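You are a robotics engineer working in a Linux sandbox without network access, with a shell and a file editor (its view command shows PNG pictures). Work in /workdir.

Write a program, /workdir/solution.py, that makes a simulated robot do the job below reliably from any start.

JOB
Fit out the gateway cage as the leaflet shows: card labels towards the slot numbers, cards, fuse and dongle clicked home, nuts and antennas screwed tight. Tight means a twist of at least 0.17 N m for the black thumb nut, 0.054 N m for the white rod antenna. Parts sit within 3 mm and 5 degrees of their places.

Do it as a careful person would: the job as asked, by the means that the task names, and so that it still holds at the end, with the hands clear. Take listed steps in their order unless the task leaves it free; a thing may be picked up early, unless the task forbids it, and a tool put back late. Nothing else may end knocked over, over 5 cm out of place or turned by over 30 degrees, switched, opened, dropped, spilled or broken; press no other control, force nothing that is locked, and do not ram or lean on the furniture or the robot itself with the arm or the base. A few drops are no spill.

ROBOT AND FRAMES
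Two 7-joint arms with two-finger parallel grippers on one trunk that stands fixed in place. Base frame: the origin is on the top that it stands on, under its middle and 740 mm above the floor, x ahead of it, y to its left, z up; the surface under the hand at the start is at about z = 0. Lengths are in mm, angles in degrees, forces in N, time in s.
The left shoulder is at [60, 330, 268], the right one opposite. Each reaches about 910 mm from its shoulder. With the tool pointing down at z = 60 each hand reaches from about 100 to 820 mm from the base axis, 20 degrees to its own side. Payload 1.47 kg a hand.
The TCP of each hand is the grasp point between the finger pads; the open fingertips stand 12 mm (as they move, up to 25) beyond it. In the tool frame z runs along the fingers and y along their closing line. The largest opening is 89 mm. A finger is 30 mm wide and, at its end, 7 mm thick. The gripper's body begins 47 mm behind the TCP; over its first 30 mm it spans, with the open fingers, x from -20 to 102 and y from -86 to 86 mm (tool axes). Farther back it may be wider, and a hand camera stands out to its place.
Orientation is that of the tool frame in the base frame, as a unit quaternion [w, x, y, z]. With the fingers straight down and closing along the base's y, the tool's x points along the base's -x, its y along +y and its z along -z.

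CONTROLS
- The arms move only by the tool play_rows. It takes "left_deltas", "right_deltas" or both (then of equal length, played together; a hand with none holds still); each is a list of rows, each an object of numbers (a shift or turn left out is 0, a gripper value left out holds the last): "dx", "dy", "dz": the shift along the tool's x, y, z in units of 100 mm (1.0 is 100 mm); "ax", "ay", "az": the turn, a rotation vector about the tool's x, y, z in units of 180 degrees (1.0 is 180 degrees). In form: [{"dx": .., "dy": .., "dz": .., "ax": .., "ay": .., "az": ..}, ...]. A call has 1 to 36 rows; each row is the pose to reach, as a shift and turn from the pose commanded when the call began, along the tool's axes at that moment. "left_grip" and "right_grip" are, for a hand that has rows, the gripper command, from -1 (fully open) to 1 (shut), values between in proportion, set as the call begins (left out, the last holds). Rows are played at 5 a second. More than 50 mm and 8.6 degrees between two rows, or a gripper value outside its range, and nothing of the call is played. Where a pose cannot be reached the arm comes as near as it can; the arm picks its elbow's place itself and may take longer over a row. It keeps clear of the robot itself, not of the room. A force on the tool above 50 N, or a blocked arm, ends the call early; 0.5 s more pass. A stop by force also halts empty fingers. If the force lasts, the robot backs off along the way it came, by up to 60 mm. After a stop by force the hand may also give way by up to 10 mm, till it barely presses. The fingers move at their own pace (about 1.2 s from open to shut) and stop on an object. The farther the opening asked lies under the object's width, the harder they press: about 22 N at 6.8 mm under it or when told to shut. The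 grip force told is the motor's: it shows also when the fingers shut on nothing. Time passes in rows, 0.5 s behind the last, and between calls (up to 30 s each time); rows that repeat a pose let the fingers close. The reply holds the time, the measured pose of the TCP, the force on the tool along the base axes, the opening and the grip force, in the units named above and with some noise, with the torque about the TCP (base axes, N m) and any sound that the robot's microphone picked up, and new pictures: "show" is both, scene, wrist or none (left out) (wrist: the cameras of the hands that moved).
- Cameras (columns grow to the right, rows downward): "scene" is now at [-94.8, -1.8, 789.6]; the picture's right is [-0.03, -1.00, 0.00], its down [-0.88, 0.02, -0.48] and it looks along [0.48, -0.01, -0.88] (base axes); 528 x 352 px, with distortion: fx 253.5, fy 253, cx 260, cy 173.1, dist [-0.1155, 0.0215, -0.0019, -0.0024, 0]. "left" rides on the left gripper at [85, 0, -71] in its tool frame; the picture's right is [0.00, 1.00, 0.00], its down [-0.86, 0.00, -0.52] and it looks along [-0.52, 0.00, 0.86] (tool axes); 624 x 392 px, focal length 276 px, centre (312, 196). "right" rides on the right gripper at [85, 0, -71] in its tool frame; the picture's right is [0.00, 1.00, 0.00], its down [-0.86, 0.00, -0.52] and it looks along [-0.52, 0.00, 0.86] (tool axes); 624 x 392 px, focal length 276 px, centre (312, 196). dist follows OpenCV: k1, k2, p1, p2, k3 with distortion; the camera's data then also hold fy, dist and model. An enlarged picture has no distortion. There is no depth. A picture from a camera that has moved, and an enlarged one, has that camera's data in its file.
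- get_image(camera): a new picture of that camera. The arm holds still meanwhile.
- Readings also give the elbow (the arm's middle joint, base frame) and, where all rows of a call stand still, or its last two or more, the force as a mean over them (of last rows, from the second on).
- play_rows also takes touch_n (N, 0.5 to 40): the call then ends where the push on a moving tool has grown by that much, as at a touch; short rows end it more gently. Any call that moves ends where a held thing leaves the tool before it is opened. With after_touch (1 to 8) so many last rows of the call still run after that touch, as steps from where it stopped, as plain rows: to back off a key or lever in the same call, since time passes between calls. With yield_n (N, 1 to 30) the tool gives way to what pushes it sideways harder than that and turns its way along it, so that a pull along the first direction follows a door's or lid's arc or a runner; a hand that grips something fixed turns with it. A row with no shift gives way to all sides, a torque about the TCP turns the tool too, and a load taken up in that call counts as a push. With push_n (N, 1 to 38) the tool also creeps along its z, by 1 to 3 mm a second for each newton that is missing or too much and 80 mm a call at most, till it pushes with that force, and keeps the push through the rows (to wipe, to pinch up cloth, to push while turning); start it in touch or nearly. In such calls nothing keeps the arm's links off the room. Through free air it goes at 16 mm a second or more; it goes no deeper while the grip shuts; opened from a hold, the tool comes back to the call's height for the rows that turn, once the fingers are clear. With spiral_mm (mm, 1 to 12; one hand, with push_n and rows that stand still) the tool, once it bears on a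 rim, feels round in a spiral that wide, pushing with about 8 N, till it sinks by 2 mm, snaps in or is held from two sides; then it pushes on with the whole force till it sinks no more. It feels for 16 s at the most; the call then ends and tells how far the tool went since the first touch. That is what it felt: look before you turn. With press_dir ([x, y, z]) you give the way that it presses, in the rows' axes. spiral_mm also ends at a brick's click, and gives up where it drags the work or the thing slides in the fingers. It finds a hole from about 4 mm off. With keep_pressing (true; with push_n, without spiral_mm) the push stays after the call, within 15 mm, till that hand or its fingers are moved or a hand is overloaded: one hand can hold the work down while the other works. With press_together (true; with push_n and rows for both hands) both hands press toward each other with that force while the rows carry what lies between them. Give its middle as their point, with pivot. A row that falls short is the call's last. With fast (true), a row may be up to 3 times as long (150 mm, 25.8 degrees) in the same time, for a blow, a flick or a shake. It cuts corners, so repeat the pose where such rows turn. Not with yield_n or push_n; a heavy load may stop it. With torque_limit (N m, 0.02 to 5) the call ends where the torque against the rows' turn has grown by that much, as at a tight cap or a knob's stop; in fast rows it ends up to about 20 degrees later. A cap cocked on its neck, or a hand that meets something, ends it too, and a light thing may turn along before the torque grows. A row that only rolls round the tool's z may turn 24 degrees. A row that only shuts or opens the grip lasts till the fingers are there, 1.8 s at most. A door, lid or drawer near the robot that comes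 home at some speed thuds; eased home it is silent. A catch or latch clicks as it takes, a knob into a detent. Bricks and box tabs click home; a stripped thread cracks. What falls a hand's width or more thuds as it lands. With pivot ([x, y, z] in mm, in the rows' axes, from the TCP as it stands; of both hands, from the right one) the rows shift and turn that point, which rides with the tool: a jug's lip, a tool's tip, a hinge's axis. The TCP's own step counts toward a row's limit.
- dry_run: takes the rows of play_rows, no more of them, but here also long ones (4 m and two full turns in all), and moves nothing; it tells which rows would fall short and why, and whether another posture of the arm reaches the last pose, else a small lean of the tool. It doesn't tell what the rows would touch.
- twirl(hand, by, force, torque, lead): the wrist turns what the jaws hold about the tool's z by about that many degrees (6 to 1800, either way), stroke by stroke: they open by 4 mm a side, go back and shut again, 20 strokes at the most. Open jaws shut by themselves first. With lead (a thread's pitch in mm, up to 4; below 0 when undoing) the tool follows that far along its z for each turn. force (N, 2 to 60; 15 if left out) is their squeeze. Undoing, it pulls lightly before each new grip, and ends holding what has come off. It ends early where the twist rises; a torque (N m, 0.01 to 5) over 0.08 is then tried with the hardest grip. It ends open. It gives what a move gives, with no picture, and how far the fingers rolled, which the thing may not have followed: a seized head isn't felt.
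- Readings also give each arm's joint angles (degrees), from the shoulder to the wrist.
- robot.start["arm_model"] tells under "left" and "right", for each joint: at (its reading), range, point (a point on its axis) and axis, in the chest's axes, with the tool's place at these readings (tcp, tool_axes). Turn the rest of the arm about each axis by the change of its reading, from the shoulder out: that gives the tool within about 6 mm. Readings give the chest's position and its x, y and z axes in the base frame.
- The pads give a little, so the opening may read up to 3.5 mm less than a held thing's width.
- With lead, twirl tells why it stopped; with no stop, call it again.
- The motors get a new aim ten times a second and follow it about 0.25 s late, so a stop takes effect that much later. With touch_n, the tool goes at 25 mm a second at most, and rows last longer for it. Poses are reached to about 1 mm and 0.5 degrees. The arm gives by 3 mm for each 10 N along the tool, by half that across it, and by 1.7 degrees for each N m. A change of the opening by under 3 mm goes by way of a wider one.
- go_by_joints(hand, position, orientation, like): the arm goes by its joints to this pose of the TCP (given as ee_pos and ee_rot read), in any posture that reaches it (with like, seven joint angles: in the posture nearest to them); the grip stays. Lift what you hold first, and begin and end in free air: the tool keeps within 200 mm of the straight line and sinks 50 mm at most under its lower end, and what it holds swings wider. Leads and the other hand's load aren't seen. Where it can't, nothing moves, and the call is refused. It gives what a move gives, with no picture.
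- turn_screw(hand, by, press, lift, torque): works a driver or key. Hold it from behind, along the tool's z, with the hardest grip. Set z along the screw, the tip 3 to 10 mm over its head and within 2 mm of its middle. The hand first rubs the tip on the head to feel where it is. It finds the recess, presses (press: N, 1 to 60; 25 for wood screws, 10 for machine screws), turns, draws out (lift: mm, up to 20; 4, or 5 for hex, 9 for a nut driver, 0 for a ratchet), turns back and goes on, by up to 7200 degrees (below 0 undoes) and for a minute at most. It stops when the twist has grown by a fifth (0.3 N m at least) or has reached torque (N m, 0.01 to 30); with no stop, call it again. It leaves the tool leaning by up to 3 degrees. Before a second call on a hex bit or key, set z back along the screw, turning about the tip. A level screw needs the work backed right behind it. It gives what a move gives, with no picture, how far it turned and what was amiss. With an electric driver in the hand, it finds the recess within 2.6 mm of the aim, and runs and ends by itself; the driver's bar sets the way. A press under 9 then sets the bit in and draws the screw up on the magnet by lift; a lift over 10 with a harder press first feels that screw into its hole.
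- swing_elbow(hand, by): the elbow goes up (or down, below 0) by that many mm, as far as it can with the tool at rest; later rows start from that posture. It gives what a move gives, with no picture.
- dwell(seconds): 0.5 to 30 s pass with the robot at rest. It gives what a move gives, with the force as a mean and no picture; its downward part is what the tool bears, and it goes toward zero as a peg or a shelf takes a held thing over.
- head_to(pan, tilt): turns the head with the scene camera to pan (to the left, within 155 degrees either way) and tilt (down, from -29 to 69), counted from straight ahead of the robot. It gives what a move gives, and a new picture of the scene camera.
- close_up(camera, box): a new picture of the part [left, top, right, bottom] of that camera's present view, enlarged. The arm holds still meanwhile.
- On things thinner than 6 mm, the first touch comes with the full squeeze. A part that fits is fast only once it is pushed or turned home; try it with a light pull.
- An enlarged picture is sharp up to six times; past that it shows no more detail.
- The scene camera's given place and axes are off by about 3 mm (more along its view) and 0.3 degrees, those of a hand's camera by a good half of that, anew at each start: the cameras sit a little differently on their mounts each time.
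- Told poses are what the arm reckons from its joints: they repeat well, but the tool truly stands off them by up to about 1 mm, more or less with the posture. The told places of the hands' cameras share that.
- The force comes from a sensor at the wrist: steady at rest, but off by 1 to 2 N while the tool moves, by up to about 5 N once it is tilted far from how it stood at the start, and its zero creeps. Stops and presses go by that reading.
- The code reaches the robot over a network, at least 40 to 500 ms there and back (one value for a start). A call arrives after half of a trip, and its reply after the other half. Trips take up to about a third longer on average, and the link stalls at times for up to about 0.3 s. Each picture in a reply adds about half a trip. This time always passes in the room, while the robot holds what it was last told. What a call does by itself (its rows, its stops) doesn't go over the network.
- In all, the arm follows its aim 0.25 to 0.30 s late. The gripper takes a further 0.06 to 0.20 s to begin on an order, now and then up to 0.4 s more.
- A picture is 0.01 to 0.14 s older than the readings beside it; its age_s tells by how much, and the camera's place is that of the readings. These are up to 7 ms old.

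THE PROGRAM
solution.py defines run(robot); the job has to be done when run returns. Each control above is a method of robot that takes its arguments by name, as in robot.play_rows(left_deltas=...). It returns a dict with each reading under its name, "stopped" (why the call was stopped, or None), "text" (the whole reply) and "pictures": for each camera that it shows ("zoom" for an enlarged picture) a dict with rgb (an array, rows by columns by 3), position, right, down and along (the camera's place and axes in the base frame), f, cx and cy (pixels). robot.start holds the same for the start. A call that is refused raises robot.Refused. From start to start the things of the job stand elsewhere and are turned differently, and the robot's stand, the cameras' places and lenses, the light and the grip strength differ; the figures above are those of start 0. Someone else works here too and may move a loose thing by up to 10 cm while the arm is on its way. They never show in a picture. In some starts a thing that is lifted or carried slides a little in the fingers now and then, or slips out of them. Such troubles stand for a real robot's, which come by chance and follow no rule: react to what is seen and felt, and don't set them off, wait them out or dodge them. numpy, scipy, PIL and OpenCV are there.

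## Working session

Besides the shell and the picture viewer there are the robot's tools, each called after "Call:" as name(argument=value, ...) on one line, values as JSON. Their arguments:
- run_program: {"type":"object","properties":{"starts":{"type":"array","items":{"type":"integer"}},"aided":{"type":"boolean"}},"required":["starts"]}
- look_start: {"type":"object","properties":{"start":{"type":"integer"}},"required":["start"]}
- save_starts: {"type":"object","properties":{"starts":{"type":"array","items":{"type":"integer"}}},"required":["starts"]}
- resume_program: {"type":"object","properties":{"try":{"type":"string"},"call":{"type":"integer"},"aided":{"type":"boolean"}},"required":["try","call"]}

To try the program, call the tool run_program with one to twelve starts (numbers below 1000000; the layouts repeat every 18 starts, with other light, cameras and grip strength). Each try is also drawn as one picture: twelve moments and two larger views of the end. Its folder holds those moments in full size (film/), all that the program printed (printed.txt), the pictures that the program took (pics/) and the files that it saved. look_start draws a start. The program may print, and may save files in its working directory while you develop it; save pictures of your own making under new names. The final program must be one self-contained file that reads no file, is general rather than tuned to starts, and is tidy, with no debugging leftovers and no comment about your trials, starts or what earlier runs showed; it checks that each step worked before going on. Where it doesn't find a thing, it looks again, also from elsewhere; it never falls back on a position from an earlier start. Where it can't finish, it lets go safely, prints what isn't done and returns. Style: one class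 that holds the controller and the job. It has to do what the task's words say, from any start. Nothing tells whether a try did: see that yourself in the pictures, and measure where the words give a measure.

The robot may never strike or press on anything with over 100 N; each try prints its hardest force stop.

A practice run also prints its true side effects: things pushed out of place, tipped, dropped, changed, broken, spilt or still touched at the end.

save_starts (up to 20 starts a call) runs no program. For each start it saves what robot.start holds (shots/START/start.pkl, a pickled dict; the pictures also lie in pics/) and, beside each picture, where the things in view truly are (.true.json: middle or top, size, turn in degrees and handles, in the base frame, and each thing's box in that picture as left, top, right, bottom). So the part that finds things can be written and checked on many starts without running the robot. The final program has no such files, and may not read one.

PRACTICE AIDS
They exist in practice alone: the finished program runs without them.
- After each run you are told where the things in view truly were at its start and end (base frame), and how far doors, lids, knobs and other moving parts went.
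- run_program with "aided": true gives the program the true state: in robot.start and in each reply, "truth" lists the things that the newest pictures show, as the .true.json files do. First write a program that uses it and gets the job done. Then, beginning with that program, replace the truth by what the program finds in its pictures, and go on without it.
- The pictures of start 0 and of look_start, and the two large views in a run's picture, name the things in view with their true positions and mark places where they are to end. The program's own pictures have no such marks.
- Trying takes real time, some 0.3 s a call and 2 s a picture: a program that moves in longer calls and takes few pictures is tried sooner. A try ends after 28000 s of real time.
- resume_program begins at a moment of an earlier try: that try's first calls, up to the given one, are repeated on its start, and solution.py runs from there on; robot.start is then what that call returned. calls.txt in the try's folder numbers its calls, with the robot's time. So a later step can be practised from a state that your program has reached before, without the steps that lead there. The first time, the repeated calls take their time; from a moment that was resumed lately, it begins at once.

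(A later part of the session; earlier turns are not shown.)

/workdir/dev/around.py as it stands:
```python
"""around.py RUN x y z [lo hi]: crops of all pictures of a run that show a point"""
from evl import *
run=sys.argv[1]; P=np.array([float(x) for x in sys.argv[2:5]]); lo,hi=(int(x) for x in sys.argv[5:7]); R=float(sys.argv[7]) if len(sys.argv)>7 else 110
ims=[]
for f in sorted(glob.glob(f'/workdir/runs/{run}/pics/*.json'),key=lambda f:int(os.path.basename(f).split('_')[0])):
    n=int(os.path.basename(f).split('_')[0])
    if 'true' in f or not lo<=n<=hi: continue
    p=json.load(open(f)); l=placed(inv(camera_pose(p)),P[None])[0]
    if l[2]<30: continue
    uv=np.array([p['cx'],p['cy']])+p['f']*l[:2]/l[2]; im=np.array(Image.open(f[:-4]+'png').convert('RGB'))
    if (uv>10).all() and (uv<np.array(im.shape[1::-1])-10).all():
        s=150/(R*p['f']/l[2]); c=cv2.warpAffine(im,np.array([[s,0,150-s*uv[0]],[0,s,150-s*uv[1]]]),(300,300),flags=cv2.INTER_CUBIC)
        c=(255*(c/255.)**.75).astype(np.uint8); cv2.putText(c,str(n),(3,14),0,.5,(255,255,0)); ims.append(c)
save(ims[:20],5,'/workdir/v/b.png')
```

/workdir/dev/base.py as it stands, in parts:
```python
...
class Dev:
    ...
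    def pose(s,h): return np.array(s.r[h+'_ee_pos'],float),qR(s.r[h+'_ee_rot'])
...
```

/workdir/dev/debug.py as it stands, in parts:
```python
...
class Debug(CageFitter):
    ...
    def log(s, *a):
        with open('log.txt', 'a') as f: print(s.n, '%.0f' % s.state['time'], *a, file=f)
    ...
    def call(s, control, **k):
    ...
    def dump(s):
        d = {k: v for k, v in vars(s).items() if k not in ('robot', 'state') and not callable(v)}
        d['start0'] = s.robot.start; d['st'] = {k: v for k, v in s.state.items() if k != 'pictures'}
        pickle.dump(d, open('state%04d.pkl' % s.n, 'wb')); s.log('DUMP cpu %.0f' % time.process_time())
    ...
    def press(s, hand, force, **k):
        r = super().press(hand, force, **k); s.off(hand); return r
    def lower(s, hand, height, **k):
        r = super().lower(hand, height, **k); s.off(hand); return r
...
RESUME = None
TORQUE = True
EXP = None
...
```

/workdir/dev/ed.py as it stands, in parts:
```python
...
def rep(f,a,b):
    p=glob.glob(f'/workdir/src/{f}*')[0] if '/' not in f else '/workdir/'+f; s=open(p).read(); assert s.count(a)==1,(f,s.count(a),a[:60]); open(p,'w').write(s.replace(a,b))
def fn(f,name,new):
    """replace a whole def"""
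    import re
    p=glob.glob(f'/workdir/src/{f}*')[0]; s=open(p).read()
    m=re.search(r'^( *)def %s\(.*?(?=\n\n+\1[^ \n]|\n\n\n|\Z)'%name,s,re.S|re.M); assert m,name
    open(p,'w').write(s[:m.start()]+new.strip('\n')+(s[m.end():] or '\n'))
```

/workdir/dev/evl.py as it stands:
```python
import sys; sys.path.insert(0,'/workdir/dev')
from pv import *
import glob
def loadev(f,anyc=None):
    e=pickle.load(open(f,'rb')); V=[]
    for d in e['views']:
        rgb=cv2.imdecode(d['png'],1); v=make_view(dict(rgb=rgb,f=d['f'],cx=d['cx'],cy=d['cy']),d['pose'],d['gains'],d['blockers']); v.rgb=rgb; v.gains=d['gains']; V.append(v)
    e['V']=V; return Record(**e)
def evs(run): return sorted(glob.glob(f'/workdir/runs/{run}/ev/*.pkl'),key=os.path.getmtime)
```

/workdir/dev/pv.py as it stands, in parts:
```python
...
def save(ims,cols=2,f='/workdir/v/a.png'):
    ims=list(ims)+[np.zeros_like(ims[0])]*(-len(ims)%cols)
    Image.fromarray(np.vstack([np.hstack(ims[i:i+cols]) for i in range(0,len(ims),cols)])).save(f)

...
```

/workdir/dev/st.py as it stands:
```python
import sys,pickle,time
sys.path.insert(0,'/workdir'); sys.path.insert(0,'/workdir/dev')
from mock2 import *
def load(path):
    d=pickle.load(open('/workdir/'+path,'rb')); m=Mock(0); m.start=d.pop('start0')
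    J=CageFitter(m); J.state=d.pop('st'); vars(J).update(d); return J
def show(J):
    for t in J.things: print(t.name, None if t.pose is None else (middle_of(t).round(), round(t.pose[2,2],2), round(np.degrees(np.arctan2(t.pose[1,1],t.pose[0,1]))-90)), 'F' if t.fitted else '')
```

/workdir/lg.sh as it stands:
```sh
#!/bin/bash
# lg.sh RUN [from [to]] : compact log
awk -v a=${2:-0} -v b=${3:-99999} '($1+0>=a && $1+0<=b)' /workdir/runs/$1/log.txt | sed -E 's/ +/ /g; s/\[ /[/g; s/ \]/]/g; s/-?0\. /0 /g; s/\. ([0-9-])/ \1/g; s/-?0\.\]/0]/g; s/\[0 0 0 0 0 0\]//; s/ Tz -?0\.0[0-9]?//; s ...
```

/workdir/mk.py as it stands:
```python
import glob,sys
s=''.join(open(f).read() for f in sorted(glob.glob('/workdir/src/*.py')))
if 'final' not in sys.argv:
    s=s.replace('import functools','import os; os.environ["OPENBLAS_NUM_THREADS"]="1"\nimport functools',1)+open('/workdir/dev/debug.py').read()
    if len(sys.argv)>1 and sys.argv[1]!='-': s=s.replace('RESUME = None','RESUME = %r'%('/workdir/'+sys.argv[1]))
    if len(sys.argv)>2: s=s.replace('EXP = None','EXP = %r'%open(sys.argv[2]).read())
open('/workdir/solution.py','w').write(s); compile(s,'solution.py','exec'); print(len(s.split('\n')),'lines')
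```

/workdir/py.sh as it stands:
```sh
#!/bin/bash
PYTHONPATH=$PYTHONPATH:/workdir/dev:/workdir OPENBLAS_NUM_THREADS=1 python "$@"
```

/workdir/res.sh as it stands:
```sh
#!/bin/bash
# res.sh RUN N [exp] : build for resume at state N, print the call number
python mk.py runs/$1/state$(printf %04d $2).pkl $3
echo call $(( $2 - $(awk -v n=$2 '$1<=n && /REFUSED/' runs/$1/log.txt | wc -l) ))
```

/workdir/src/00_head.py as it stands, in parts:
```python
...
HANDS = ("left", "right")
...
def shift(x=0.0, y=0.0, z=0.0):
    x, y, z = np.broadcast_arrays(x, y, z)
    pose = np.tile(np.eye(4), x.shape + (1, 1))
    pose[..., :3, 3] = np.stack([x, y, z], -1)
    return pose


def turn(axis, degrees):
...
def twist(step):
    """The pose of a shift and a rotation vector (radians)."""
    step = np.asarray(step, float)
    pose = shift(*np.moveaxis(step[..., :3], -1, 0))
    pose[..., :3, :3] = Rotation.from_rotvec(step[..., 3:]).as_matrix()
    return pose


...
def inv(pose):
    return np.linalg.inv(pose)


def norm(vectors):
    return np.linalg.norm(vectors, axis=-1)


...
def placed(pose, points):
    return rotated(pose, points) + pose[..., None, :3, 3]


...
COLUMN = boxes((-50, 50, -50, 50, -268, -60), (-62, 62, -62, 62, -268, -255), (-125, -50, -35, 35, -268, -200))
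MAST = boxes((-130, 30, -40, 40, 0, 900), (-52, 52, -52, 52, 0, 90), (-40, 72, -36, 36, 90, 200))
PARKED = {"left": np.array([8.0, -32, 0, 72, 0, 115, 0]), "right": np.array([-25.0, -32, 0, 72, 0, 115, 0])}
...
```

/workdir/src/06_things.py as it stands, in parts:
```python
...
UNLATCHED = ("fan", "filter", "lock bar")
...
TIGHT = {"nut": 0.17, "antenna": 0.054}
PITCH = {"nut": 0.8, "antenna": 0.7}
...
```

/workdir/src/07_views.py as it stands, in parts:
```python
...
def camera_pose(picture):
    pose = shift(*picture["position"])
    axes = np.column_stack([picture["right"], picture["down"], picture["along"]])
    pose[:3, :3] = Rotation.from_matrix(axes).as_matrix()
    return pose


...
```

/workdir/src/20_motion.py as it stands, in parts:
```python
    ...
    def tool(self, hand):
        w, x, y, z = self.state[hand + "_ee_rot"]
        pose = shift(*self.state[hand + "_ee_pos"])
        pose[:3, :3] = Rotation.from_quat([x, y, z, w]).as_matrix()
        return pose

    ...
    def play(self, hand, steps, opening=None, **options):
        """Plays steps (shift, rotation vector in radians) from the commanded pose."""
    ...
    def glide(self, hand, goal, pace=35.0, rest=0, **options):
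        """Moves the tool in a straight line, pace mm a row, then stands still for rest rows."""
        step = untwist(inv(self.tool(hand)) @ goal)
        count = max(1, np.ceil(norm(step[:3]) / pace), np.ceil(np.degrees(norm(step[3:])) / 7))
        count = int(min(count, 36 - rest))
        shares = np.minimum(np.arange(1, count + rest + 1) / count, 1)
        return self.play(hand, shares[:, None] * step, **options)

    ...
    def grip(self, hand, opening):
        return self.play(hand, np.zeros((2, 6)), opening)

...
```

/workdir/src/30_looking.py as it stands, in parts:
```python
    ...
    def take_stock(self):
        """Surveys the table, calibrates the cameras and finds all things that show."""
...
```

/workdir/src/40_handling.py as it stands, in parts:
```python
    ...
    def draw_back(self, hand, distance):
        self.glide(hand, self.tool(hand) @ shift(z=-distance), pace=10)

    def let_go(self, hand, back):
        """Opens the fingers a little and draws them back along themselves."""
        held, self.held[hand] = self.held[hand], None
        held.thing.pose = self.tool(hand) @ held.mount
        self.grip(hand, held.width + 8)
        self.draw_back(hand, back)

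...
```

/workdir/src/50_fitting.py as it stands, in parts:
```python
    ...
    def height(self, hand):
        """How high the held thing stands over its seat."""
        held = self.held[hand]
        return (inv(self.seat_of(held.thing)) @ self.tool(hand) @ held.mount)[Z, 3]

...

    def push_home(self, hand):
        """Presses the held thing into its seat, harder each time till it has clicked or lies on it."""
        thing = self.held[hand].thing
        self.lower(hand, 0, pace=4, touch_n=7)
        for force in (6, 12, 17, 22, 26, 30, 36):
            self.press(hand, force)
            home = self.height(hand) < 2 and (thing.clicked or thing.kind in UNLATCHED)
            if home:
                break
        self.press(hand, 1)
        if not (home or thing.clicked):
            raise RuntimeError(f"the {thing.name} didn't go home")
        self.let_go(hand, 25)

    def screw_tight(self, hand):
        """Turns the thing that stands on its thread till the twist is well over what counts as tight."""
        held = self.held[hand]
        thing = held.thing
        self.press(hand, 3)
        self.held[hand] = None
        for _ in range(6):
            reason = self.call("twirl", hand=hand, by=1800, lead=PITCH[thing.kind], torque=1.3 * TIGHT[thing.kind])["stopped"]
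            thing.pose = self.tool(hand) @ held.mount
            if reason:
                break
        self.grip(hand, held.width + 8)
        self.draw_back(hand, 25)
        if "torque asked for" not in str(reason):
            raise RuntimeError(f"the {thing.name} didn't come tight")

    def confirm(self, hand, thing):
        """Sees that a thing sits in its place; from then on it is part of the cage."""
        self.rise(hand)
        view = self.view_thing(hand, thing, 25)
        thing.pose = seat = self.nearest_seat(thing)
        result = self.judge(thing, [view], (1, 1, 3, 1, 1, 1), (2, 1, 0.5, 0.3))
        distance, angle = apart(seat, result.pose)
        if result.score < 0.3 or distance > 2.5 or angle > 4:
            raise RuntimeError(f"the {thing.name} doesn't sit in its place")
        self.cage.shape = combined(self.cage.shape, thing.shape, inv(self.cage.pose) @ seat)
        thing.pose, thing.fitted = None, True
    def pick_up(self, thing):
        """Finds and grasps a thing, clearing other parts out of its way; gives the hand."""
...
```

```bash
cd /workdir
./py.sh dev/around.py 021_start11 50 0 130 0 1300 130; python - <<'E'
import pickle,numpy as np
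T=pickle.load(open('/workdir/data/truth.pkl','rb'))
print(type(T))
for n in range(18):
    try:
        c=[t for t in (T[n].values() if isinstance(T[n],dict) else T[n]) if 'cage' in t['name'] or 'gateway' in t['name']]
        print(n,[(t['name'],t.get('centre'),t.get('yaw')) for t in c])
    except Exception as e: print(n,e)
E
```

```text
<class 'dict'>
0 [('gateway cage', [336.0, -60.0, 51.0], -90.0)]
1 [('gateway cage', [336.0, -160.0, 51.0], -90.0)]
2 [('gateway cage', [272.0, -163.0, 51.0], 93.0)]
3 [('gateway cage', [303.0, -186.0, 51.0], -97.0)]
4 [('gateway cage', [336.0, -160.0, 51.0], -90.0)]
5 [('gateway cage', [324.0, -143.0, 51.0], -87.0)]
6 [('gateway cage', [286.0, -210.0, 51.0], -90.0)]
7 [('gateway cage', [336.0, 40.0, 51.0], -90.0)]
8 [('gateway cage', [319.0, -71.0, 51.0], 79.0)]
9 [('gateway cage', [336.0, -160.0, 51.0], -90.0)]
10 [('gateway cage', [336.0, -60.0, 51.0], -90.0)]
11 [('gateway cage', [247.0, 28.0, 51.0], -3.0)]
12 [('gateway cage', [336.0, -60.0, 51.0], -90.0)]
13 [('gateway cage', [336.0, 240.0, 51.0], -90.0)]
14 [('gateway cage', [305.0, -44.0, 51.0], -78.0)]
15 [('gateway cage', [366.0, 125.0, 51.0], -88.0)]
16 [('gateway cage', [305.0, -196.0, 51.0], 151.0)]
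17 [('gateway cage', [296.0, -162.0, 51.0], -81.0)]
```

View /workdir/v/b.png

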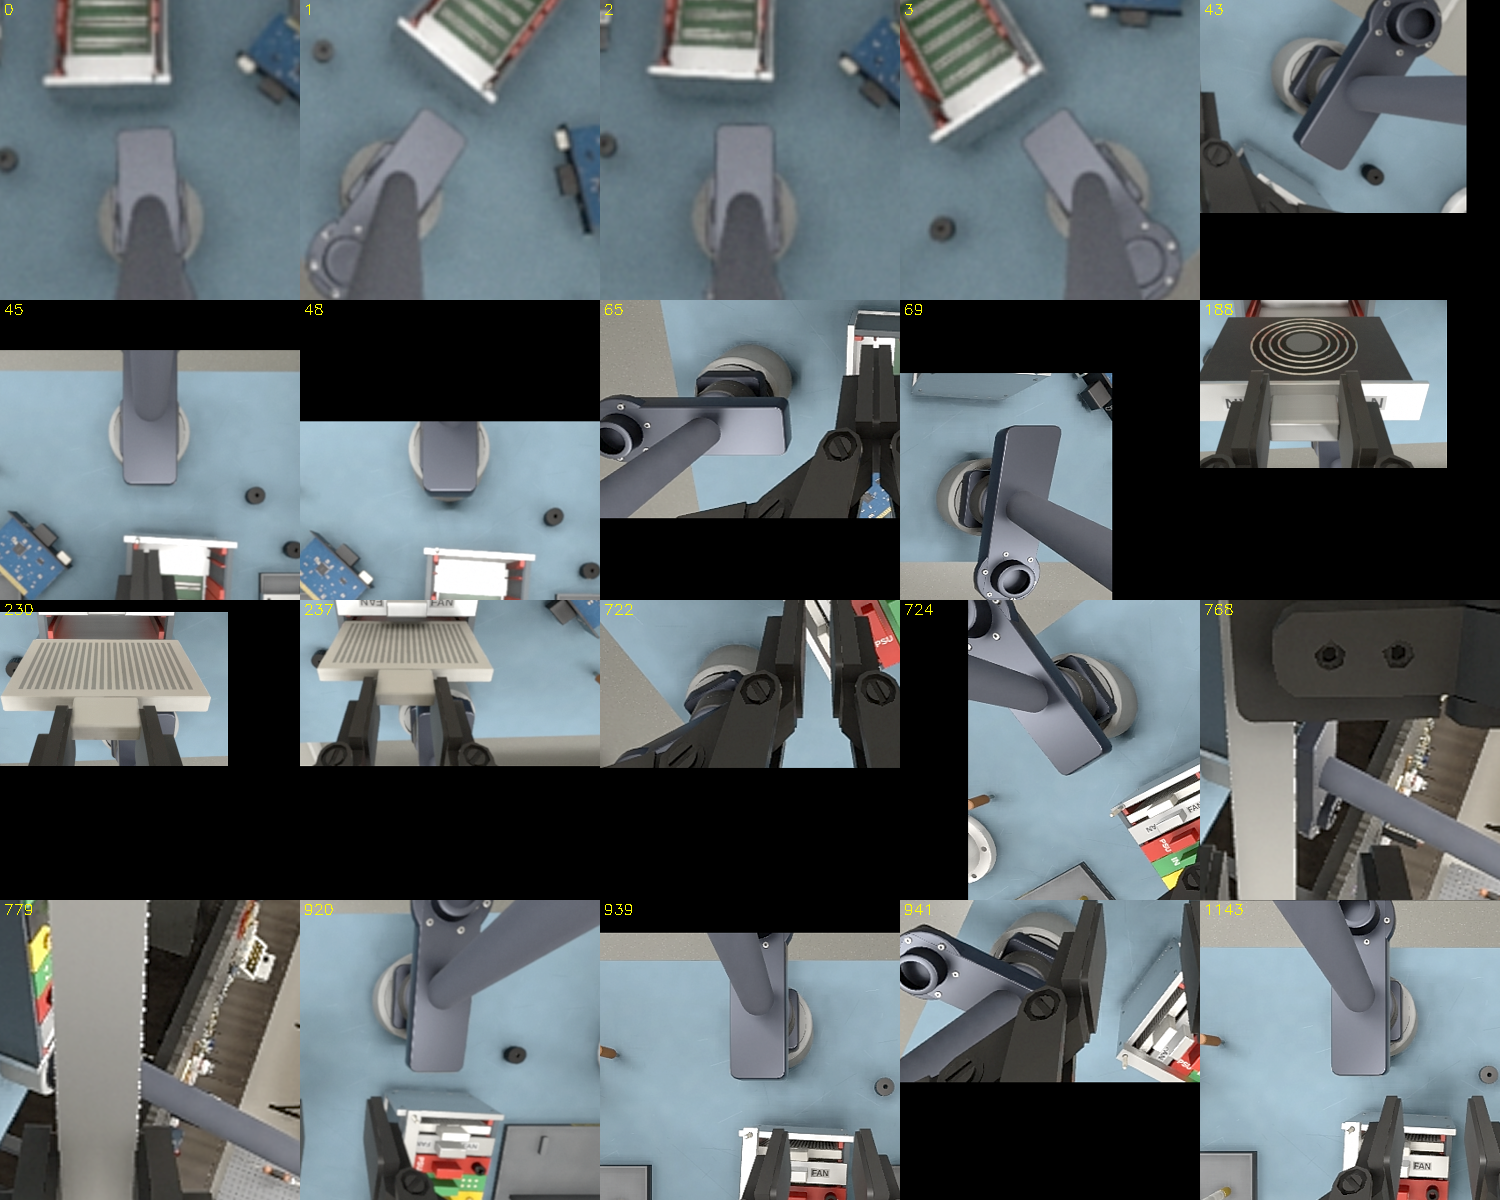

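```bash
cd /workdir; cat > /tmp/t.py <<'E'
from evl import *
ims=[]
def load(n):
    f=[f for f in glob.glob(f'/workdir/runs/021_start11/pics/{n:03d}_*.json') if 'true' not in f][0]
    return json.load(open(f)),np.array(Image.open(f[:-4]+'png').convert('RGB'))
P=[load(n) for n in (43,48,65,69,724,939)]
for z in (140,150,160,170):
  for p,im in P:
    u,v=np.meshgrid(np.arange(240),np.arange(240)); W=np.stack([100-v/2.4,50-u/2.4,0*u+z],-1).reshape(-1,3)
    l=placed(inv(camera_pose(p)),W); uv=(np.array([p['cx'],p['cy']])-.5+p['f']*l[:,:2]/l[:,2:]).reshape(240,240,2).astype(np.float32)
    c=cv2.remap(im,uv[...,0],uv[...,1],cv2.INTER_CUBIC)
    for x in range(40,100,10): cv2.line(c,(100,int((100-x)*2.4)),(140,int((100-x)*2.4)),(255,255,0)); cv2.putText(c,str(x),(0,int((100-x)*2.4)+4),0,.35,(255,255,0))
    for y in range(-40,41,10): cv2.line(c,(int((50-y)*2.4),130),(int((50-y)*2.4),150),(255,0,0))
    cv2.putText(c,str(z),(3,234),0,.5,(255,255,0)); ims.append(c)
save(ims,6,'/workdir/v/b.png')
E
./py.sh /tmp/t.py
```

```text
(no output)
```

View /workdir/v/b.png

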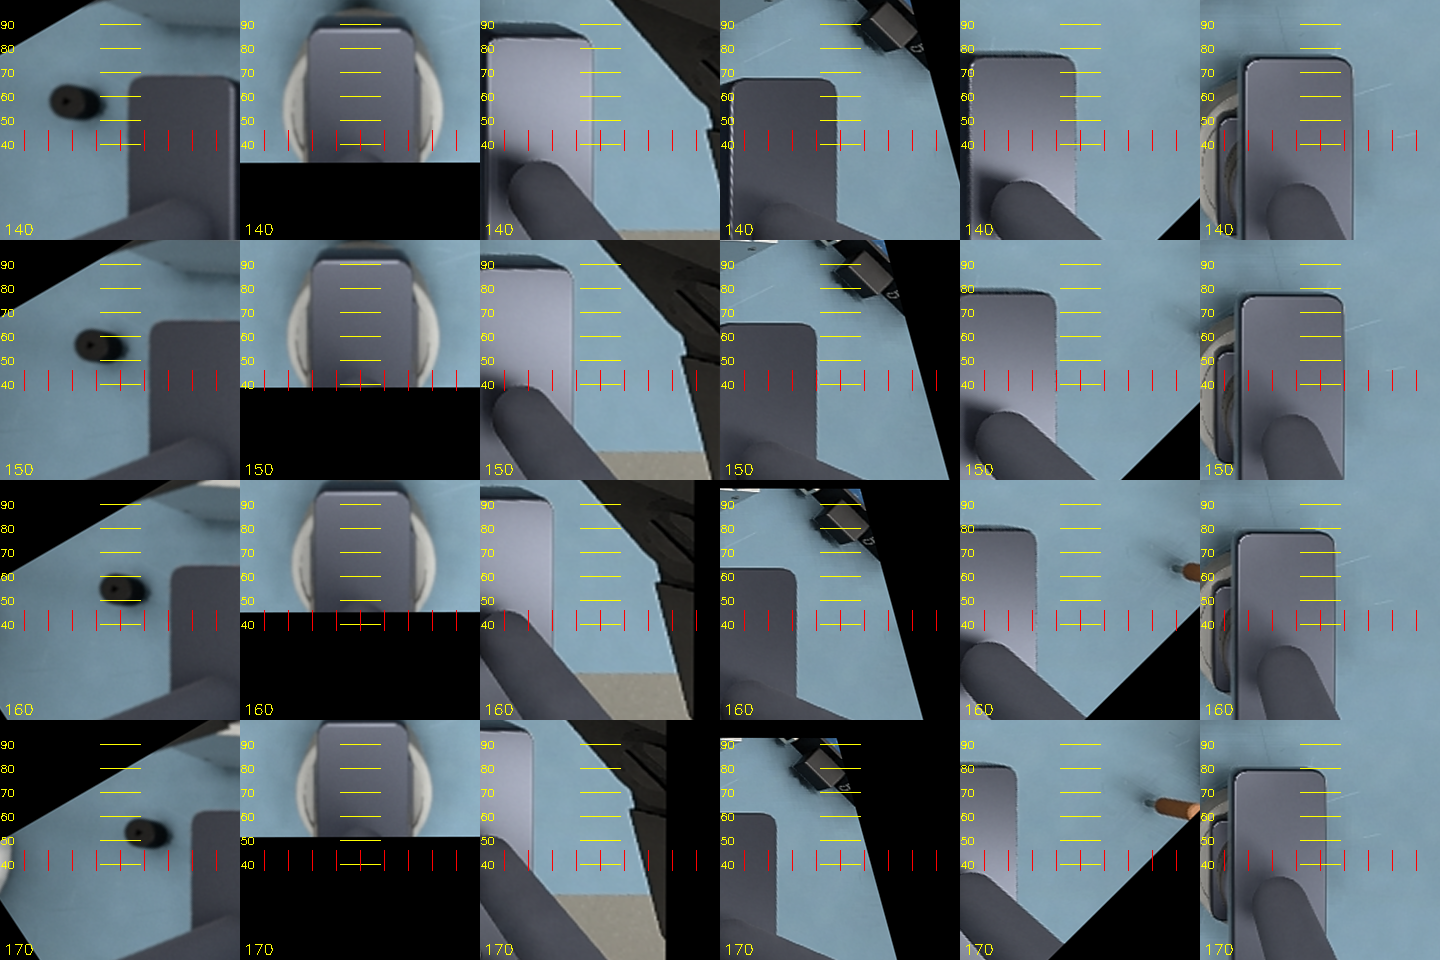

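```bash
cd /workdir; cat > /tmp/e.py <<'E'
from ed import *
rep('00','(-40, 72, -36, 36, 90, 200))','(-40, 76, -28, 28, 80, 115))')
fn('50','push_home','''    def push_home(self, hand):
        """Presses the held thing into its seat, harder each time till it has clicked and lies on it."""
        thing = self.held[hand].thing
        self.lower(hand, 0, pace=4, touch_n=7)
        for force in (6, 12, 17, 22, 26, 30, 36):
            self.press(hand, force)
            home = self.height(hand) < 2 and (thing.kind in UNLATCHED or thing.clicked and force > 15)
            if home:
                break
        self.press(hand, 1)
        if not (home or thing.clicked):
            raise RuntimeError(f"the {thing.name} didn't go home")
        self.let_go(hand, 25)
''')
fn('50','screw_tight','''    def screw_tight(self, hand):
        """Runs the thing that stands on its thread down, and turns it tight."""
        held = self.held[hand]
        thing = held.thing
        self.press(hand, 3)
        self.held[hand] = None
        for _ in range(6):
            seated = self.call("twirl", hand=hand, by=1800, lead=PITCH[thing.kind], torque=1.4 * TIGHT[thing.kind])["stopped"]
            thing.pose = self.tool(hand) @ held.mount
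            tight = seated and self.last_turn(hand, 1.5 * TIGHT[thing.kind]) > 1.15 * TIGHT[thing.kind]
            self.grip(hand, held.width + 8)
            if tight:
                break
        self.draw_back(hand, 25)
        if not tight:
            raise RuntimeError(f"the {thing.name} didn't come tight")

    def last_turn(self, hand, enough):
        """Takes a new grip and turns on in small steps till the twist is steadily enough; gives that twist."""
        self.glide(hand, self.tool(hand) @ turn(Z, -45))
        idle, twists = self.state[hand + "_torque"][Z], [0.0] * 5
        self.grip(hand, 0)
        while np.median(twists[-5:]) < enough and len(twists) < 22:
            twists.append(self.glide(hand, self.tool(hand) @ turn(Z, 3), rest=2)[hand + "_torque"][Z] - idle)
        return np.median(twists[-5:])
''')
E
./py.sh /tmp/e.py; cat dev/ed.py; sed -i 's/^TORQUE = True/TORQUE = False/' dev/debug.py
cat > dev/x4.py <<'E'
job.take_stock()
t=job.steps[5]; job.now=t
h=job.pick_up(t) if not any(job.held.values()) else [k for k in HANDS if job.held[k]][0]
job.dump()
def tr(tag):
    q=job.call('play_rows',show='scene',**{h+'_deltas':[{}]*2})
    job.log('TR',tag,q[h+'_torque'],[(x['name'],x['centre'],x.get('yaw'),x.get('tilt')) for x in q['truth'] if norm(np.array(x['centre'][:2])-job.tool(h)[:2,3])<220 and ('tray' in x['name'] or 'radio' in x['name'])])
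    return q
q=tr('start'); job.log(q['truth'][0])
T0=job.tool(h); P=T0@job.held[h].mount@shift(z=-66)
for a in (3,6,9,12,16,20,25,30):
    job.glide(h,shift(z=0.03*a)@P@turn(Y,a)@inv(P)@T0,pace=3); tr(a)
job.glide(h,shift(z=10)@job.tool(h),pace=3); tr('up')
job.glide(h,shift(z=-10)@job.tool(h),pace=3); tr('down')
E
python mk.py - dev/x4.py
```

```text
import glob
def rep(f,a,b):
    p=glob.glob(f'/workdir/src/{f}*')[0] if '/' not in f else '/workdir/'+f; s=open(p).read(); assert s.count(a)==1,(f,s.count(a),a[:60]); open(p,'w').write(s.replace(a,b))
def fn(f,name,new):
    """replace a whole def"""
    import re
    p=glob.glob(f'/workdir/src/{f}*')[0]; s=open(p).read()
    m=re.search(r'^( *)def %s\(.*?(?=\n\n+\1[^ \n]|\n\n\n|\Z)'%name,s,re.S|re.M); assert m,name
    open(p,'w').write(s[:m.start()]+new.strip('\n')+(s[m.end():] or '\n'))
2010 lines
```

Call:
run_program(starts=[0,9], aided=true)

```text
start 0: the program ran to its end; ended at 336 s after 172 calls; force stops 0; side effects: cc radio is still touched; picture: runs/022_start0/film.png
truly, at the start (base frame, mm): gateway cage middle [336.0, -60.0, 51.0], turned -90.0 degrees; white dust filter middle [408.0, -421.0, 48.0], turned -90.0 degrees; fan cassette middle [397.0, -336.0, 48.0], turned -36.0 degrees; lock bar middle [264.0, 224.0, 16.0], turned -90.0 degrees; red supply card middle [408.0, 185.0, 48.0], turned -90.0 degrees; green input card middle [206.0, -186.0, 12.0], turned 167.0 degrees; yellow radio card middle [489.0, 351.0, 49.0], turned 133.0 degrees; black logic card middle [429.0, -201.0, 38.0], turned -89.0 degrees; green input card middle [359.0, 130.0, 48.0], turned -73.0 degrees; blue network card middle [485.0, 60.0, 12.0], turned -25.0 degrees; orange radio card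 middle [408.0, 224.0, 48.0], turned -90.0 degrees; black thumb nut middle [189.0, -48.0, 9.0], turned -115.0 degrees; black thumb nut middle [163.0, 206.0, 9.0], turned 164.0 degrees; brown fuse carrier middle [486.0, -75.0, 17.0], turned -39.0 degrees; purple licence dongle middle [286.0, -370.0, 26.0], turned -90.0 degrees; white rod antenna middle [286.0, -265.0, 36.0], turned -90.0 degrees
truly, at the end (base frame, mm): gateway cage middle [336.0, -60.0, 51.0], turned -90.0 degrees; white dust filter middle [408.0, -421.0, 48.0], turned -90.0 degrees; fan cassette middle [397.0, -336.0, 48.0], turned -36.0 degrees; lock bar middle [264.0, 224.0, 16.0], turned -90.0 degrees; red supply card middle [408.0, 185.0, 48.0], turned -90.0 degrees; green input card middle [206.0, -186.0, 12.0], turned 167.0 degrees; yellow radio card middle [489.0, 351.0, 49.0], turned 133.0 degrees; black logic card middle [429.0, -201.0, 38.0], turned -89.0 degrees; green input card middle [359.0, 130.0, 48.0], turned -73.0 degrees; blue network card middle [485.0, 60.0, 12.0], turned -25.0 degrees; orange radio card middle [408.0, 224.0, 48.0], turned -90.0 degrees; black thumb nut middle [189.0, -48.0, 9.0], turned -115.0 degrees; black thumb nut middle [163.0, 206.0, 9.0], turned 164.0 degrees; purple licence dongle middle [286.0, -370.0, 26.0], turned -90.0 degrees; white rod antenna middle [286.0, -265.0, 36.0], turned -90.0 degrees; white rod antenna middle [286.0, -315.0, 36.0], turned -90.0 degrees
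   d = np.array(list(k[h + '_deltas'][-1].values())) * [100, 100, 100, 180, 180, 180] if control == 'play_rows' else s.joints(h).round()
        ~~~~~~~~~~~~~~~~~~~~~~~~~~~~~~~~~~~~~~~~~~~~~~^~~~~~~~~~~~~~~~~~~~~~~~~~~~~~~~
ValueError: operands could not be broadcast together with shapes (0,) (6,)

start 9: the program ran to its end; ended at 282 s after 157 calls; force stops 0; side effects: cc radio is still touched; picture: runs/022_start9/film.png
truly, at the start (base frame, mm): gateway cage middle [336.0, -160.0, 51.0], turned -90.0 degrees; white dust filter middle [408.0, -521.0, 48.0], turned -90.0 degrees; fan cassette middle [149.0, -439.0, 44.0], turned -22.0 degrees; lock bar middle [264.0, 125.0, 16.0], turned -90.0 degrees; red supply card middle [408.0, 84.0, 48.0], turned -91.0 degrees; green input card middle [453.0, -161.0, 8.0], turned 177.0 degrees; yellow radio card middle [492.0, 252.0, 49.0], turned -47.0 degrees; black logic card middle [217.0, -114.0, 8.0], turned -16.0 degrees; green input card middle [409.0, 164.0, 48.0], turned -91.0 degrees; blue network card middle [246.0, 35.0, 20.0], turned 180.0 degrees; orange radio card middle [626.0, 118.0, 8.0], turned -1.0 degrees; black thumb nut middle [316.0, 50.0, 13.0], turned 20.0 degrees; black thumb nut middle [160.0, 25.0, 9.0], turned 77.0 degrees; brown fuse carrier middle [419.0, -301.0, 17.0], turned 107.0 degrees; purple licence dongle middle [286.0, -470.0, 26.0], turned -90.0 degrees; white rod antenna middle [286.0, -365.0, 36.0], turned -90.0 degrees
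truly, at the end (base frame, mm): gateway cage middle [336.0, -160.0, 51.0], turned -90.0 degrees; white dust filter middle [408.0, -521.0, 48.0], turned -90.0 degrees; fan cassette middle [149.0, -439.0, 44.0], turned -22.0 degrees; lock bar middle [264.0, 125.0, 16.0], turned -90.0 degrees; red supply card middle [408.0, 84.0, 48.0], turned -91.0 degrees; green input card middle [453.0, -161.0, 8.0], turned 177.0 degrees; yellow radio card middle [492.0, 252.0, 49.0], turned -47.0 degrees; black logic card middle [217.0, -114.0, 8.0], turned -16.0 degrees; green input card middle [409.0, 164.0, 48.0], turned -91.0 degrees; blue network card middle [246.0, 35.0, 20.0], turned 180.0 degrees; orange radio card middle [626.0, 118.0, 8.0], turned -1.0 degrees; black thumb nut middle [316.0, 50.0, 13.0], turned 20.0 degrees; black thumb nut middle [160.0, 25.0, 9.0], turned 77.0 degrees; brown fuse carrier middle [419.0, -301.0, 17.0], turned 107.0 degrees; purple licence dongle middle [286.0, -470.0, 26.0], turned -90.0 degrees; white rod antenna middle [286.0, -365.0, 36.0], turned -90.0 degrees
   d = np.array(list(k[h + '_deltas'][-1].values())) * [100, 100, 100, 180, 180, 180] if control == 'play_rows' else s.joints(h).round()
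        ~~~~~~~~~~~~~~~~~~~~~~~~~~~~~~~~~~~~~~~~~~~~~~^~~~~~~~~~~~~~~~~~~~~~~~~~~~~~~~
ValueError: operands could not be broadcast together with shapes (0,) (6,)
```

```bash
cd /workdir; ls runs/022_start0/*.pkl runs/022_start9/*.pkl; sed -i "s/q=job.call('play_rows',show='scene',\*\*{h+'_deltas':\[{}\]\*2})/q=job.play(h,np.zeros((2,6)),show='scene')/" dev/x4.py; grep -n "q=job" dev/x4.py; ./res.sh 022_start0 171 dev/x4.py
```

```text
runs/022_start0/state0171.pkl
runs/022_start0/state0172.pkl
runs/022_start9/state0156.pkl
runs/022_start9/state0157.pkl
6:    q=job.play(h,np.zeros((2,6)),show='scene')
2010 lines
call 171
```

Call:
resume_program(try="022_start0", call=171, aided=true)

```text
start 0: the program ran to its end; ended at 365 s after 21 calls; force stops 0; side effects: cc radio is still touched; picture: runs/023_start0/film.png
truly, at the start (base frame, mm): gateway cage middle [336.0, -60.0, 51.0], turned -90.0 degrees; white dust filter middle [408.0, -421.0, 48.0], turned -90.0 degrees; fan cassette middle [397.0, -336.0, 48.0], turned -36.0 degrees; lock bar middle [264.0, 224.0, 16.0], turned -90.0 degrees; red supply card middle [408.0, 185.0, 48.0], turned -90.0 degrees; green input card middle [206.0, -186.0, 12.0], turned 167.0 degrees; yellow radio card middle [489.0, 351.0, 49.0], turned 133.0 degrees; black logic card middle [429.0, -201.0, 38.0], turned -89.0 degrees; green input card middle [359.0, 130.0, 48.0], turned -73.0 degrees; blue network card middle [485.0, 60.0, 12.0], turned -25.0 degrees; orange radio card middle [408.0, 224.0, 48.0], turned -90.0 degrees; black thumb nut middle [189.0, -48.0, 9.0], turned -115.0 degrees; black thumb nut middle [163.0, 206.0, 9.0], turned 164.0 degrees; brown fuse carrier middle [486.0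, -75.0, 17.0], turned -39.0 degrees; purple licence dongle middle [286.0, -370.0, 26.0], turned -90.0 degrees; white rod antenna middle [286.0, -265.0, 36.0], turned -90.0 degrees
truly, at the end (base frame, mm): gateway cage middle [336.0, -60.0, 51.0], turned -90.0 degrees; white dust filter middle [408.0, -421.0, 48.0], turned -90.0 degrees; fan cassette middle [397.0, -336.0, 48.0], turned -36.0 degrees; lock bar middle [252.0, 229.0, 22.0], turned -85.0 degrees; red supply card middle [398.0, 205.0, 56.0], turned -85.0 degrees; green input card middle [206.0, -186.0, 12.0], turned 167.0 degrees; yellow radio card middle [465.0, 377.0, 47.0], turned 138.0 degrees; black logic card middle [429.0, -201.0, 38.0], turned -89.0 degrees; green input card middle [355.0, 146.0, 59.0], turned -68.0 degrees; blue network card middle [482.0, 61.0, 8.0], turned 155.0 degrees; orange radio card middle [395.0, 245.0, 54.0], turned -85.0 degrees; black thumb nut middle [189.0, -48.0, 9.0], turned -115.0 degrees; black thumb nut middle [163.0, 206.0, 9.0], turned 164.0 degrees; brown fuse carrier middle [486.0, -75.0, 17.0], turned -39.0 degrees; purple licence dongle middle [286.0, -370.0, 26.0], turned -90.0 degrees; white rod antenna middle [286.0, -265.0, 36.0], turned -90.0 degrees
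```

```bash
cd /workdir; W=330 ./lg.sh 023_start0 | sed -E "s/\(orange radio card/(or/; s/\(yellow radio card/(ye/; s/, None//g" | grep -v "show: scene"; python - <<'E'
from PIL import Image
im=Image.open('/workdir/runs/023_start0/film.png'); print(im.size)
E
ls runs/023_start0/film
```

```text
171 334 DUMP cpu 1
172 336 TR start [0.05, -0.05, 0.09] [(ye, [488.0, 350.0, 49.0], 133.0, 0), (or, [408.0, 224.0, 48.0], -90.0, 0)]
172 336 {name: gateway cage, centre: [336.0, -60.0, 51.0], size: [236.0, 124.0, 102.0], yaw: -90.0, tilt: 0, foot_top_z: [0.0, 102.0]}
173 337 l [5 0 0 0 -3 0]  @ [485.6 352.8 104.1] F [2 -2.5 0.5] w 30.0 22.0 Tz 0.12
174 338 TR 3 [0.03, 0.06, 0.13] [(ye, [487.0, 352.0, 49.0], 133.0, 1), (or, [407.0, 225.0, 48.0], -90.0, 0)]
175 340 l [6.4 0.1 -0.1 -0.1 -3.2 0.1]  @ [481.2 357.5 104.1] F [2.3 -3.5 0.7] w 30.0 22.0 Tz 0.25
176 341 TR 6 [0.01, 0.1, 0.25] [(ye, [484.0, 355.0, 49.0], 134.0, 1), (or, [406.0, 229.0, 48.0], -89.0, 1)]
177 343 l [5.1 0.1 0.3 0 -2.8 0.3]  @ [478.2 360.5 104.] F [1.8 -3.4 1.7] w 30.0 22.0 Tz 0.33
178 344 TR 9 [-0.01, 0.12, 0.31] [(ye, [481.0, 358.0, 49.0], 134.0, 1), (or, [405.0, 231.0, 48.0], -89.0, 1)]
179 345 l [5.9 0.1 0.7 0.1 -3.2 0.1]  @ [475.2 364.9 103.6] F [3.4 -4 3.2] w 30.4 21.8 Tz 0.32
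180 347 TR 12 [-0.15, 0.08, 0.32] [(ye, [479.0, 361.0, 49.0], 135.0, 1), (or, [403.0, 232.0, 48.0], -88.0, 0)]
181 348 l [7.4 -0.5 1.1 -0.3 -3.8 0]  @ [471.4 368.7 102.9] F [4.3 -5.9 5.7] w 30.4 22.1 Tz 0.31
182 349 TR 16 [-0.2, 0.06, 0.3] [(ye, [476.0, 364.0, 49.0], 136.0, 1), (or, [403.0, 235.0, 48.0], -88.0, 1)]
183 351 l [8.7 -0.3 1.5 0.1 -3.9 -0.1]  @ [467.9 374.2 102.] F [6.8 -8.5 11.3] w 30.4 21.6 Tz 0.37
184 352 TR 20 [-0.22, 0.21, 0.37] [(ye, [475.0, 368.0, 48.0], 136.0, 2), (or, [402.0, 238.0, 49.0], -87.0, 2)]
185 354 l [10.6 -1.5 2.6 0.5 -4.9 -0.2]  @ [464.6 381.1 100.5] F [12.7 -7.2 17.5] w 30.8 21.9 Tz 0.4
186 355 TR 25 [-0.31, 0.29, 0.43] [(ye, [473.0, 371.0, 48.0], 136.0, 5), (or, [402.0, 241.0, 55.0], -87.0, 5)]
187 357 l [11.9 -3.6 3.7 0.1 -4.7 0]  @ [460.8 388 98.6] F [17.6 -5.2 28.3] w 31.2 21.9 Tz 0.16
188 359 TR 30 [-0.57, 0.18, 0.16] [(ye, [471.0, 374.0, 47.0], 137.0, 8), (or, [401.0, 244.0, 60.0], -87.0, 7)]
189 360 l [-5.1 0 -8.6 0 0 0]  @ [454.2 387.8 100] F [10.1 -3.5 14.] w 31.2 21.8 Tz 0.22
190 362 TR up [0.08, -0.03, 0.23] [(ye, [464.0, 376.0, 48.0], 138.0, 4), (or, [396.0, 244.0, 54.0], -86.0, 4)]
191 363 l [4.9 0 8.7 0 0 0]  @ [455 389.2 99.1] F [2 -3.3 35.1] w 31.2 21.5 Tz 0.17
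192 365 TR down [-0.37, 0.4, 0.19] [(ye, [465.0, 377.0, 47.0], 138.0, 5), (or, [395.0, 245.0, 54.0], -85.0, 5)]
192 365 DUMP cpu 1
(1280, 1000)
00_0s.png
01_24s.png
02_47s.png
03_71s.png
04_96s.png
05_143s.png
06_172s.png
07_247s.png
08_327s.png
09_344s.png
10_355s.png
11_365s.png
```

```bash
cd /workdir; cat > /tmp/t.py <<'E'
from st import *
np.set_printoptions(precision=1,suppress=True,linewidth=200)
for f in ('022_start0/state0171','022_start9/state0156'):
    J=load(f'runs/{f}.pkl'); t=J.steps[5]
    for tr in J.trays:
        L=inv(tr.pose)@t.pose
        if norm(L[:2,3])<250: print(tr.pose[:3,3],tr.pose[:2,0],placed(L,np.array([[0,50,-68.1],[0,-50,-68.1],[0,50,0],[0,-50,0]])))
E
./py.sh /tmp/t.py;  ./py.sh dev/around.py 022_start0 458 320 15 0 395 40
```

```text
[355.5 224.6   0. ] [-0. -1.] [[ -91.2   95.9    6.2]
 [-160.   168.5    5.7]
 [ -91.7   96.    74.3]
 [-160.5  168.6   73.8]]
[355.2 124.7   0. ] [-0. -1.] [[-162.9  170.5    4.9]
 [ -94.1   97.9    5.8]
 [-163.4  170.8   73. ]
 [ -94.6   98.3   73.9]]
```

View /workdir/v/b.png

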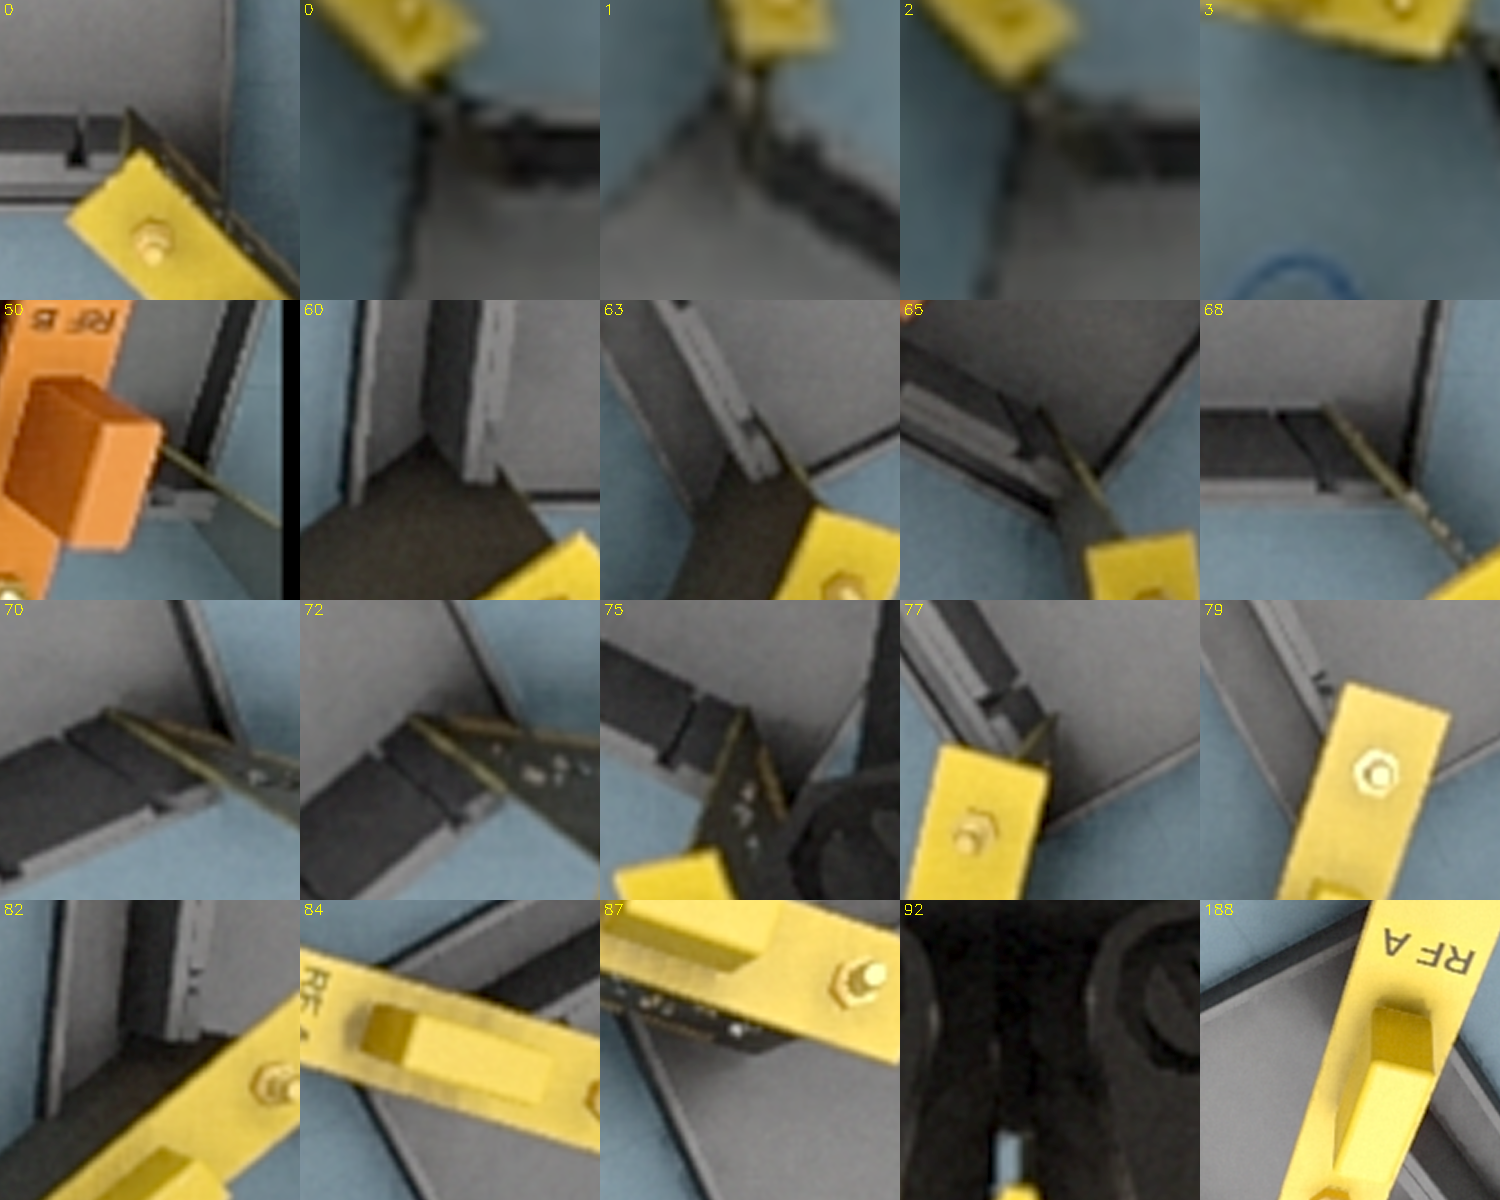

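```bash
cd /workdir; cat > dev/x4.py <<'E'
job.take_stock()
t=job.steps[5]; job.now=t
h=job.pick_up(t) if not any(job.held.values()) else [k for k in HANDS if job.held[k]][0]
def tr(tag):
    q=job.play(h,np.zeros((2,6)),show='scene')
    job.log('TR',tag,'F',job.force(h),q[h+'_torque'],q[h+'_gripper_width'],[(x['name'][:2],*x['centre'],x.get('yaw'),x.get('tilt')) for x in q['truth'] if x['name'][:3] in ('yel','red')])
    return q
q=tr('start')
tray=min(job.trays,key=lambda x:norm(x.pose[:3,3]-job.tool(h)[:3,3]))
T0=job.tool(h); P=tray.pose@shift(-118,123)
for a in (3,6,10,15,20,25,30,35,40,45,50,55):
    job.glide(h,shift(z=0.3)@P@turn(Z,-a)@inv(P)@T0,pace=3); tr(a)
job.glide(h,shift(z=5)@job.tool(h),pace=3); tr('up')
job.glide(h,shift(z=-5)@job.tool(h),pace=3); tr('down')
E
./res.sh 022_start0 171 dev/x4.py
```

```text
2010 lines
call 171
```

Call:
resume_program(try="022_start0", call=171, aided=true)

```text
start 0: the program ran to its end; ended at 371 s after 29 calls; force stops 0; side effects: cc radio is still touched; picture: runs/024_start0/film.png
truly, at the start (base frame, mm): gateway cage middle [336.0, -60.0, 51.0], turned -90.0 degrees; white dust filter middle [408.0, -421.0, 48.0], turned -90.0 degrees; fan cassette middle [397.0, -336.0, 48.0], turned -36.0 degrees; lock bar middle [264.0, 224.0, 16.0], turned -90.0 degrees; red supply card middle [408.0, 185.0, 48.0], turned -90.0 degrees; green input card middle [206.0, -186.0, 12.0], turned 167.0 degrees; yellow radio card middle [489.0, 351.0, 49.0], turned 133.0 degrees; black logic card middle [429.0, -201.0, 38.0], turned -89.0 degrees; green input card middle [359.0, 130.0, 48.0], turned -73.0 degrees; blue network card middle [485.0, 60.0, 12.0], turned -25.0 degrees; orange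 radio card middle [408.0, 224.0, 48.0], turned -90.0 degrees; black thumb nut middle [189.0, -48.0, 9.0], turned -115.0 degrees; black thumb nut middle [163.0, 206.0, 9.0], turned 164.0 degrees; brown fuse carrier middle [486.0, -75.0, 17.0], turned -39.0 degrees; purple licence dongle middle [286.0, -370.0, 26.0], turned -90.0 degrees; white rod antenna middle [286.0, -265.0, 36.0], turned -90.0 degrees
truly, at the end (base frame, mm): gateway cage middle [336.0, -60.0, 51.0], turned -90.0 degrees; white dust filter middle [408.0, -421.0, 48.0], turned -90.0 degrees; fan cassette middle [397.0, -336.0, 48.0], turned -36.0 degrees; lock bar middle [267.0, 224.0, 16.0], turned -91.0 degrees; red supply card middle [411.0, 182.0, 48.0], turned -91.0 degrees; green input card middle [206.0, -186.0, 12.0], turned 167.0 degrees; yellow radio card middle [494.0, 347.0, 49.0], turned 132.0 degrees; black logic card middle [429.0, -201.0, 38.0], turned -89.0 degrees; green input card middle [361.0, 128.0, 48.0], turned -74.0 degrees; blue network card middle [485.0, 60.0, 12.0], turned -25.0 degrees; orange radio card middle [411.0, 222.0, 48.0], turned -91.0 degrees; black thumb nut middle [189.0, -48.0, 9.0], turned -115.0 degrees; black thumb nut middle [163.0, 206.0, 9.0], turned 164.0 degrees; brown fuse carrier middle [486.0, -75.0, 17.0], turned -39.0 degrees; purple licence dongle middle [286.0, -370.0, 26.0], turned -90.0 degrees; white rod antenna middle [286.0, -265.0, 36.0], turned -90.0 degrees
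```

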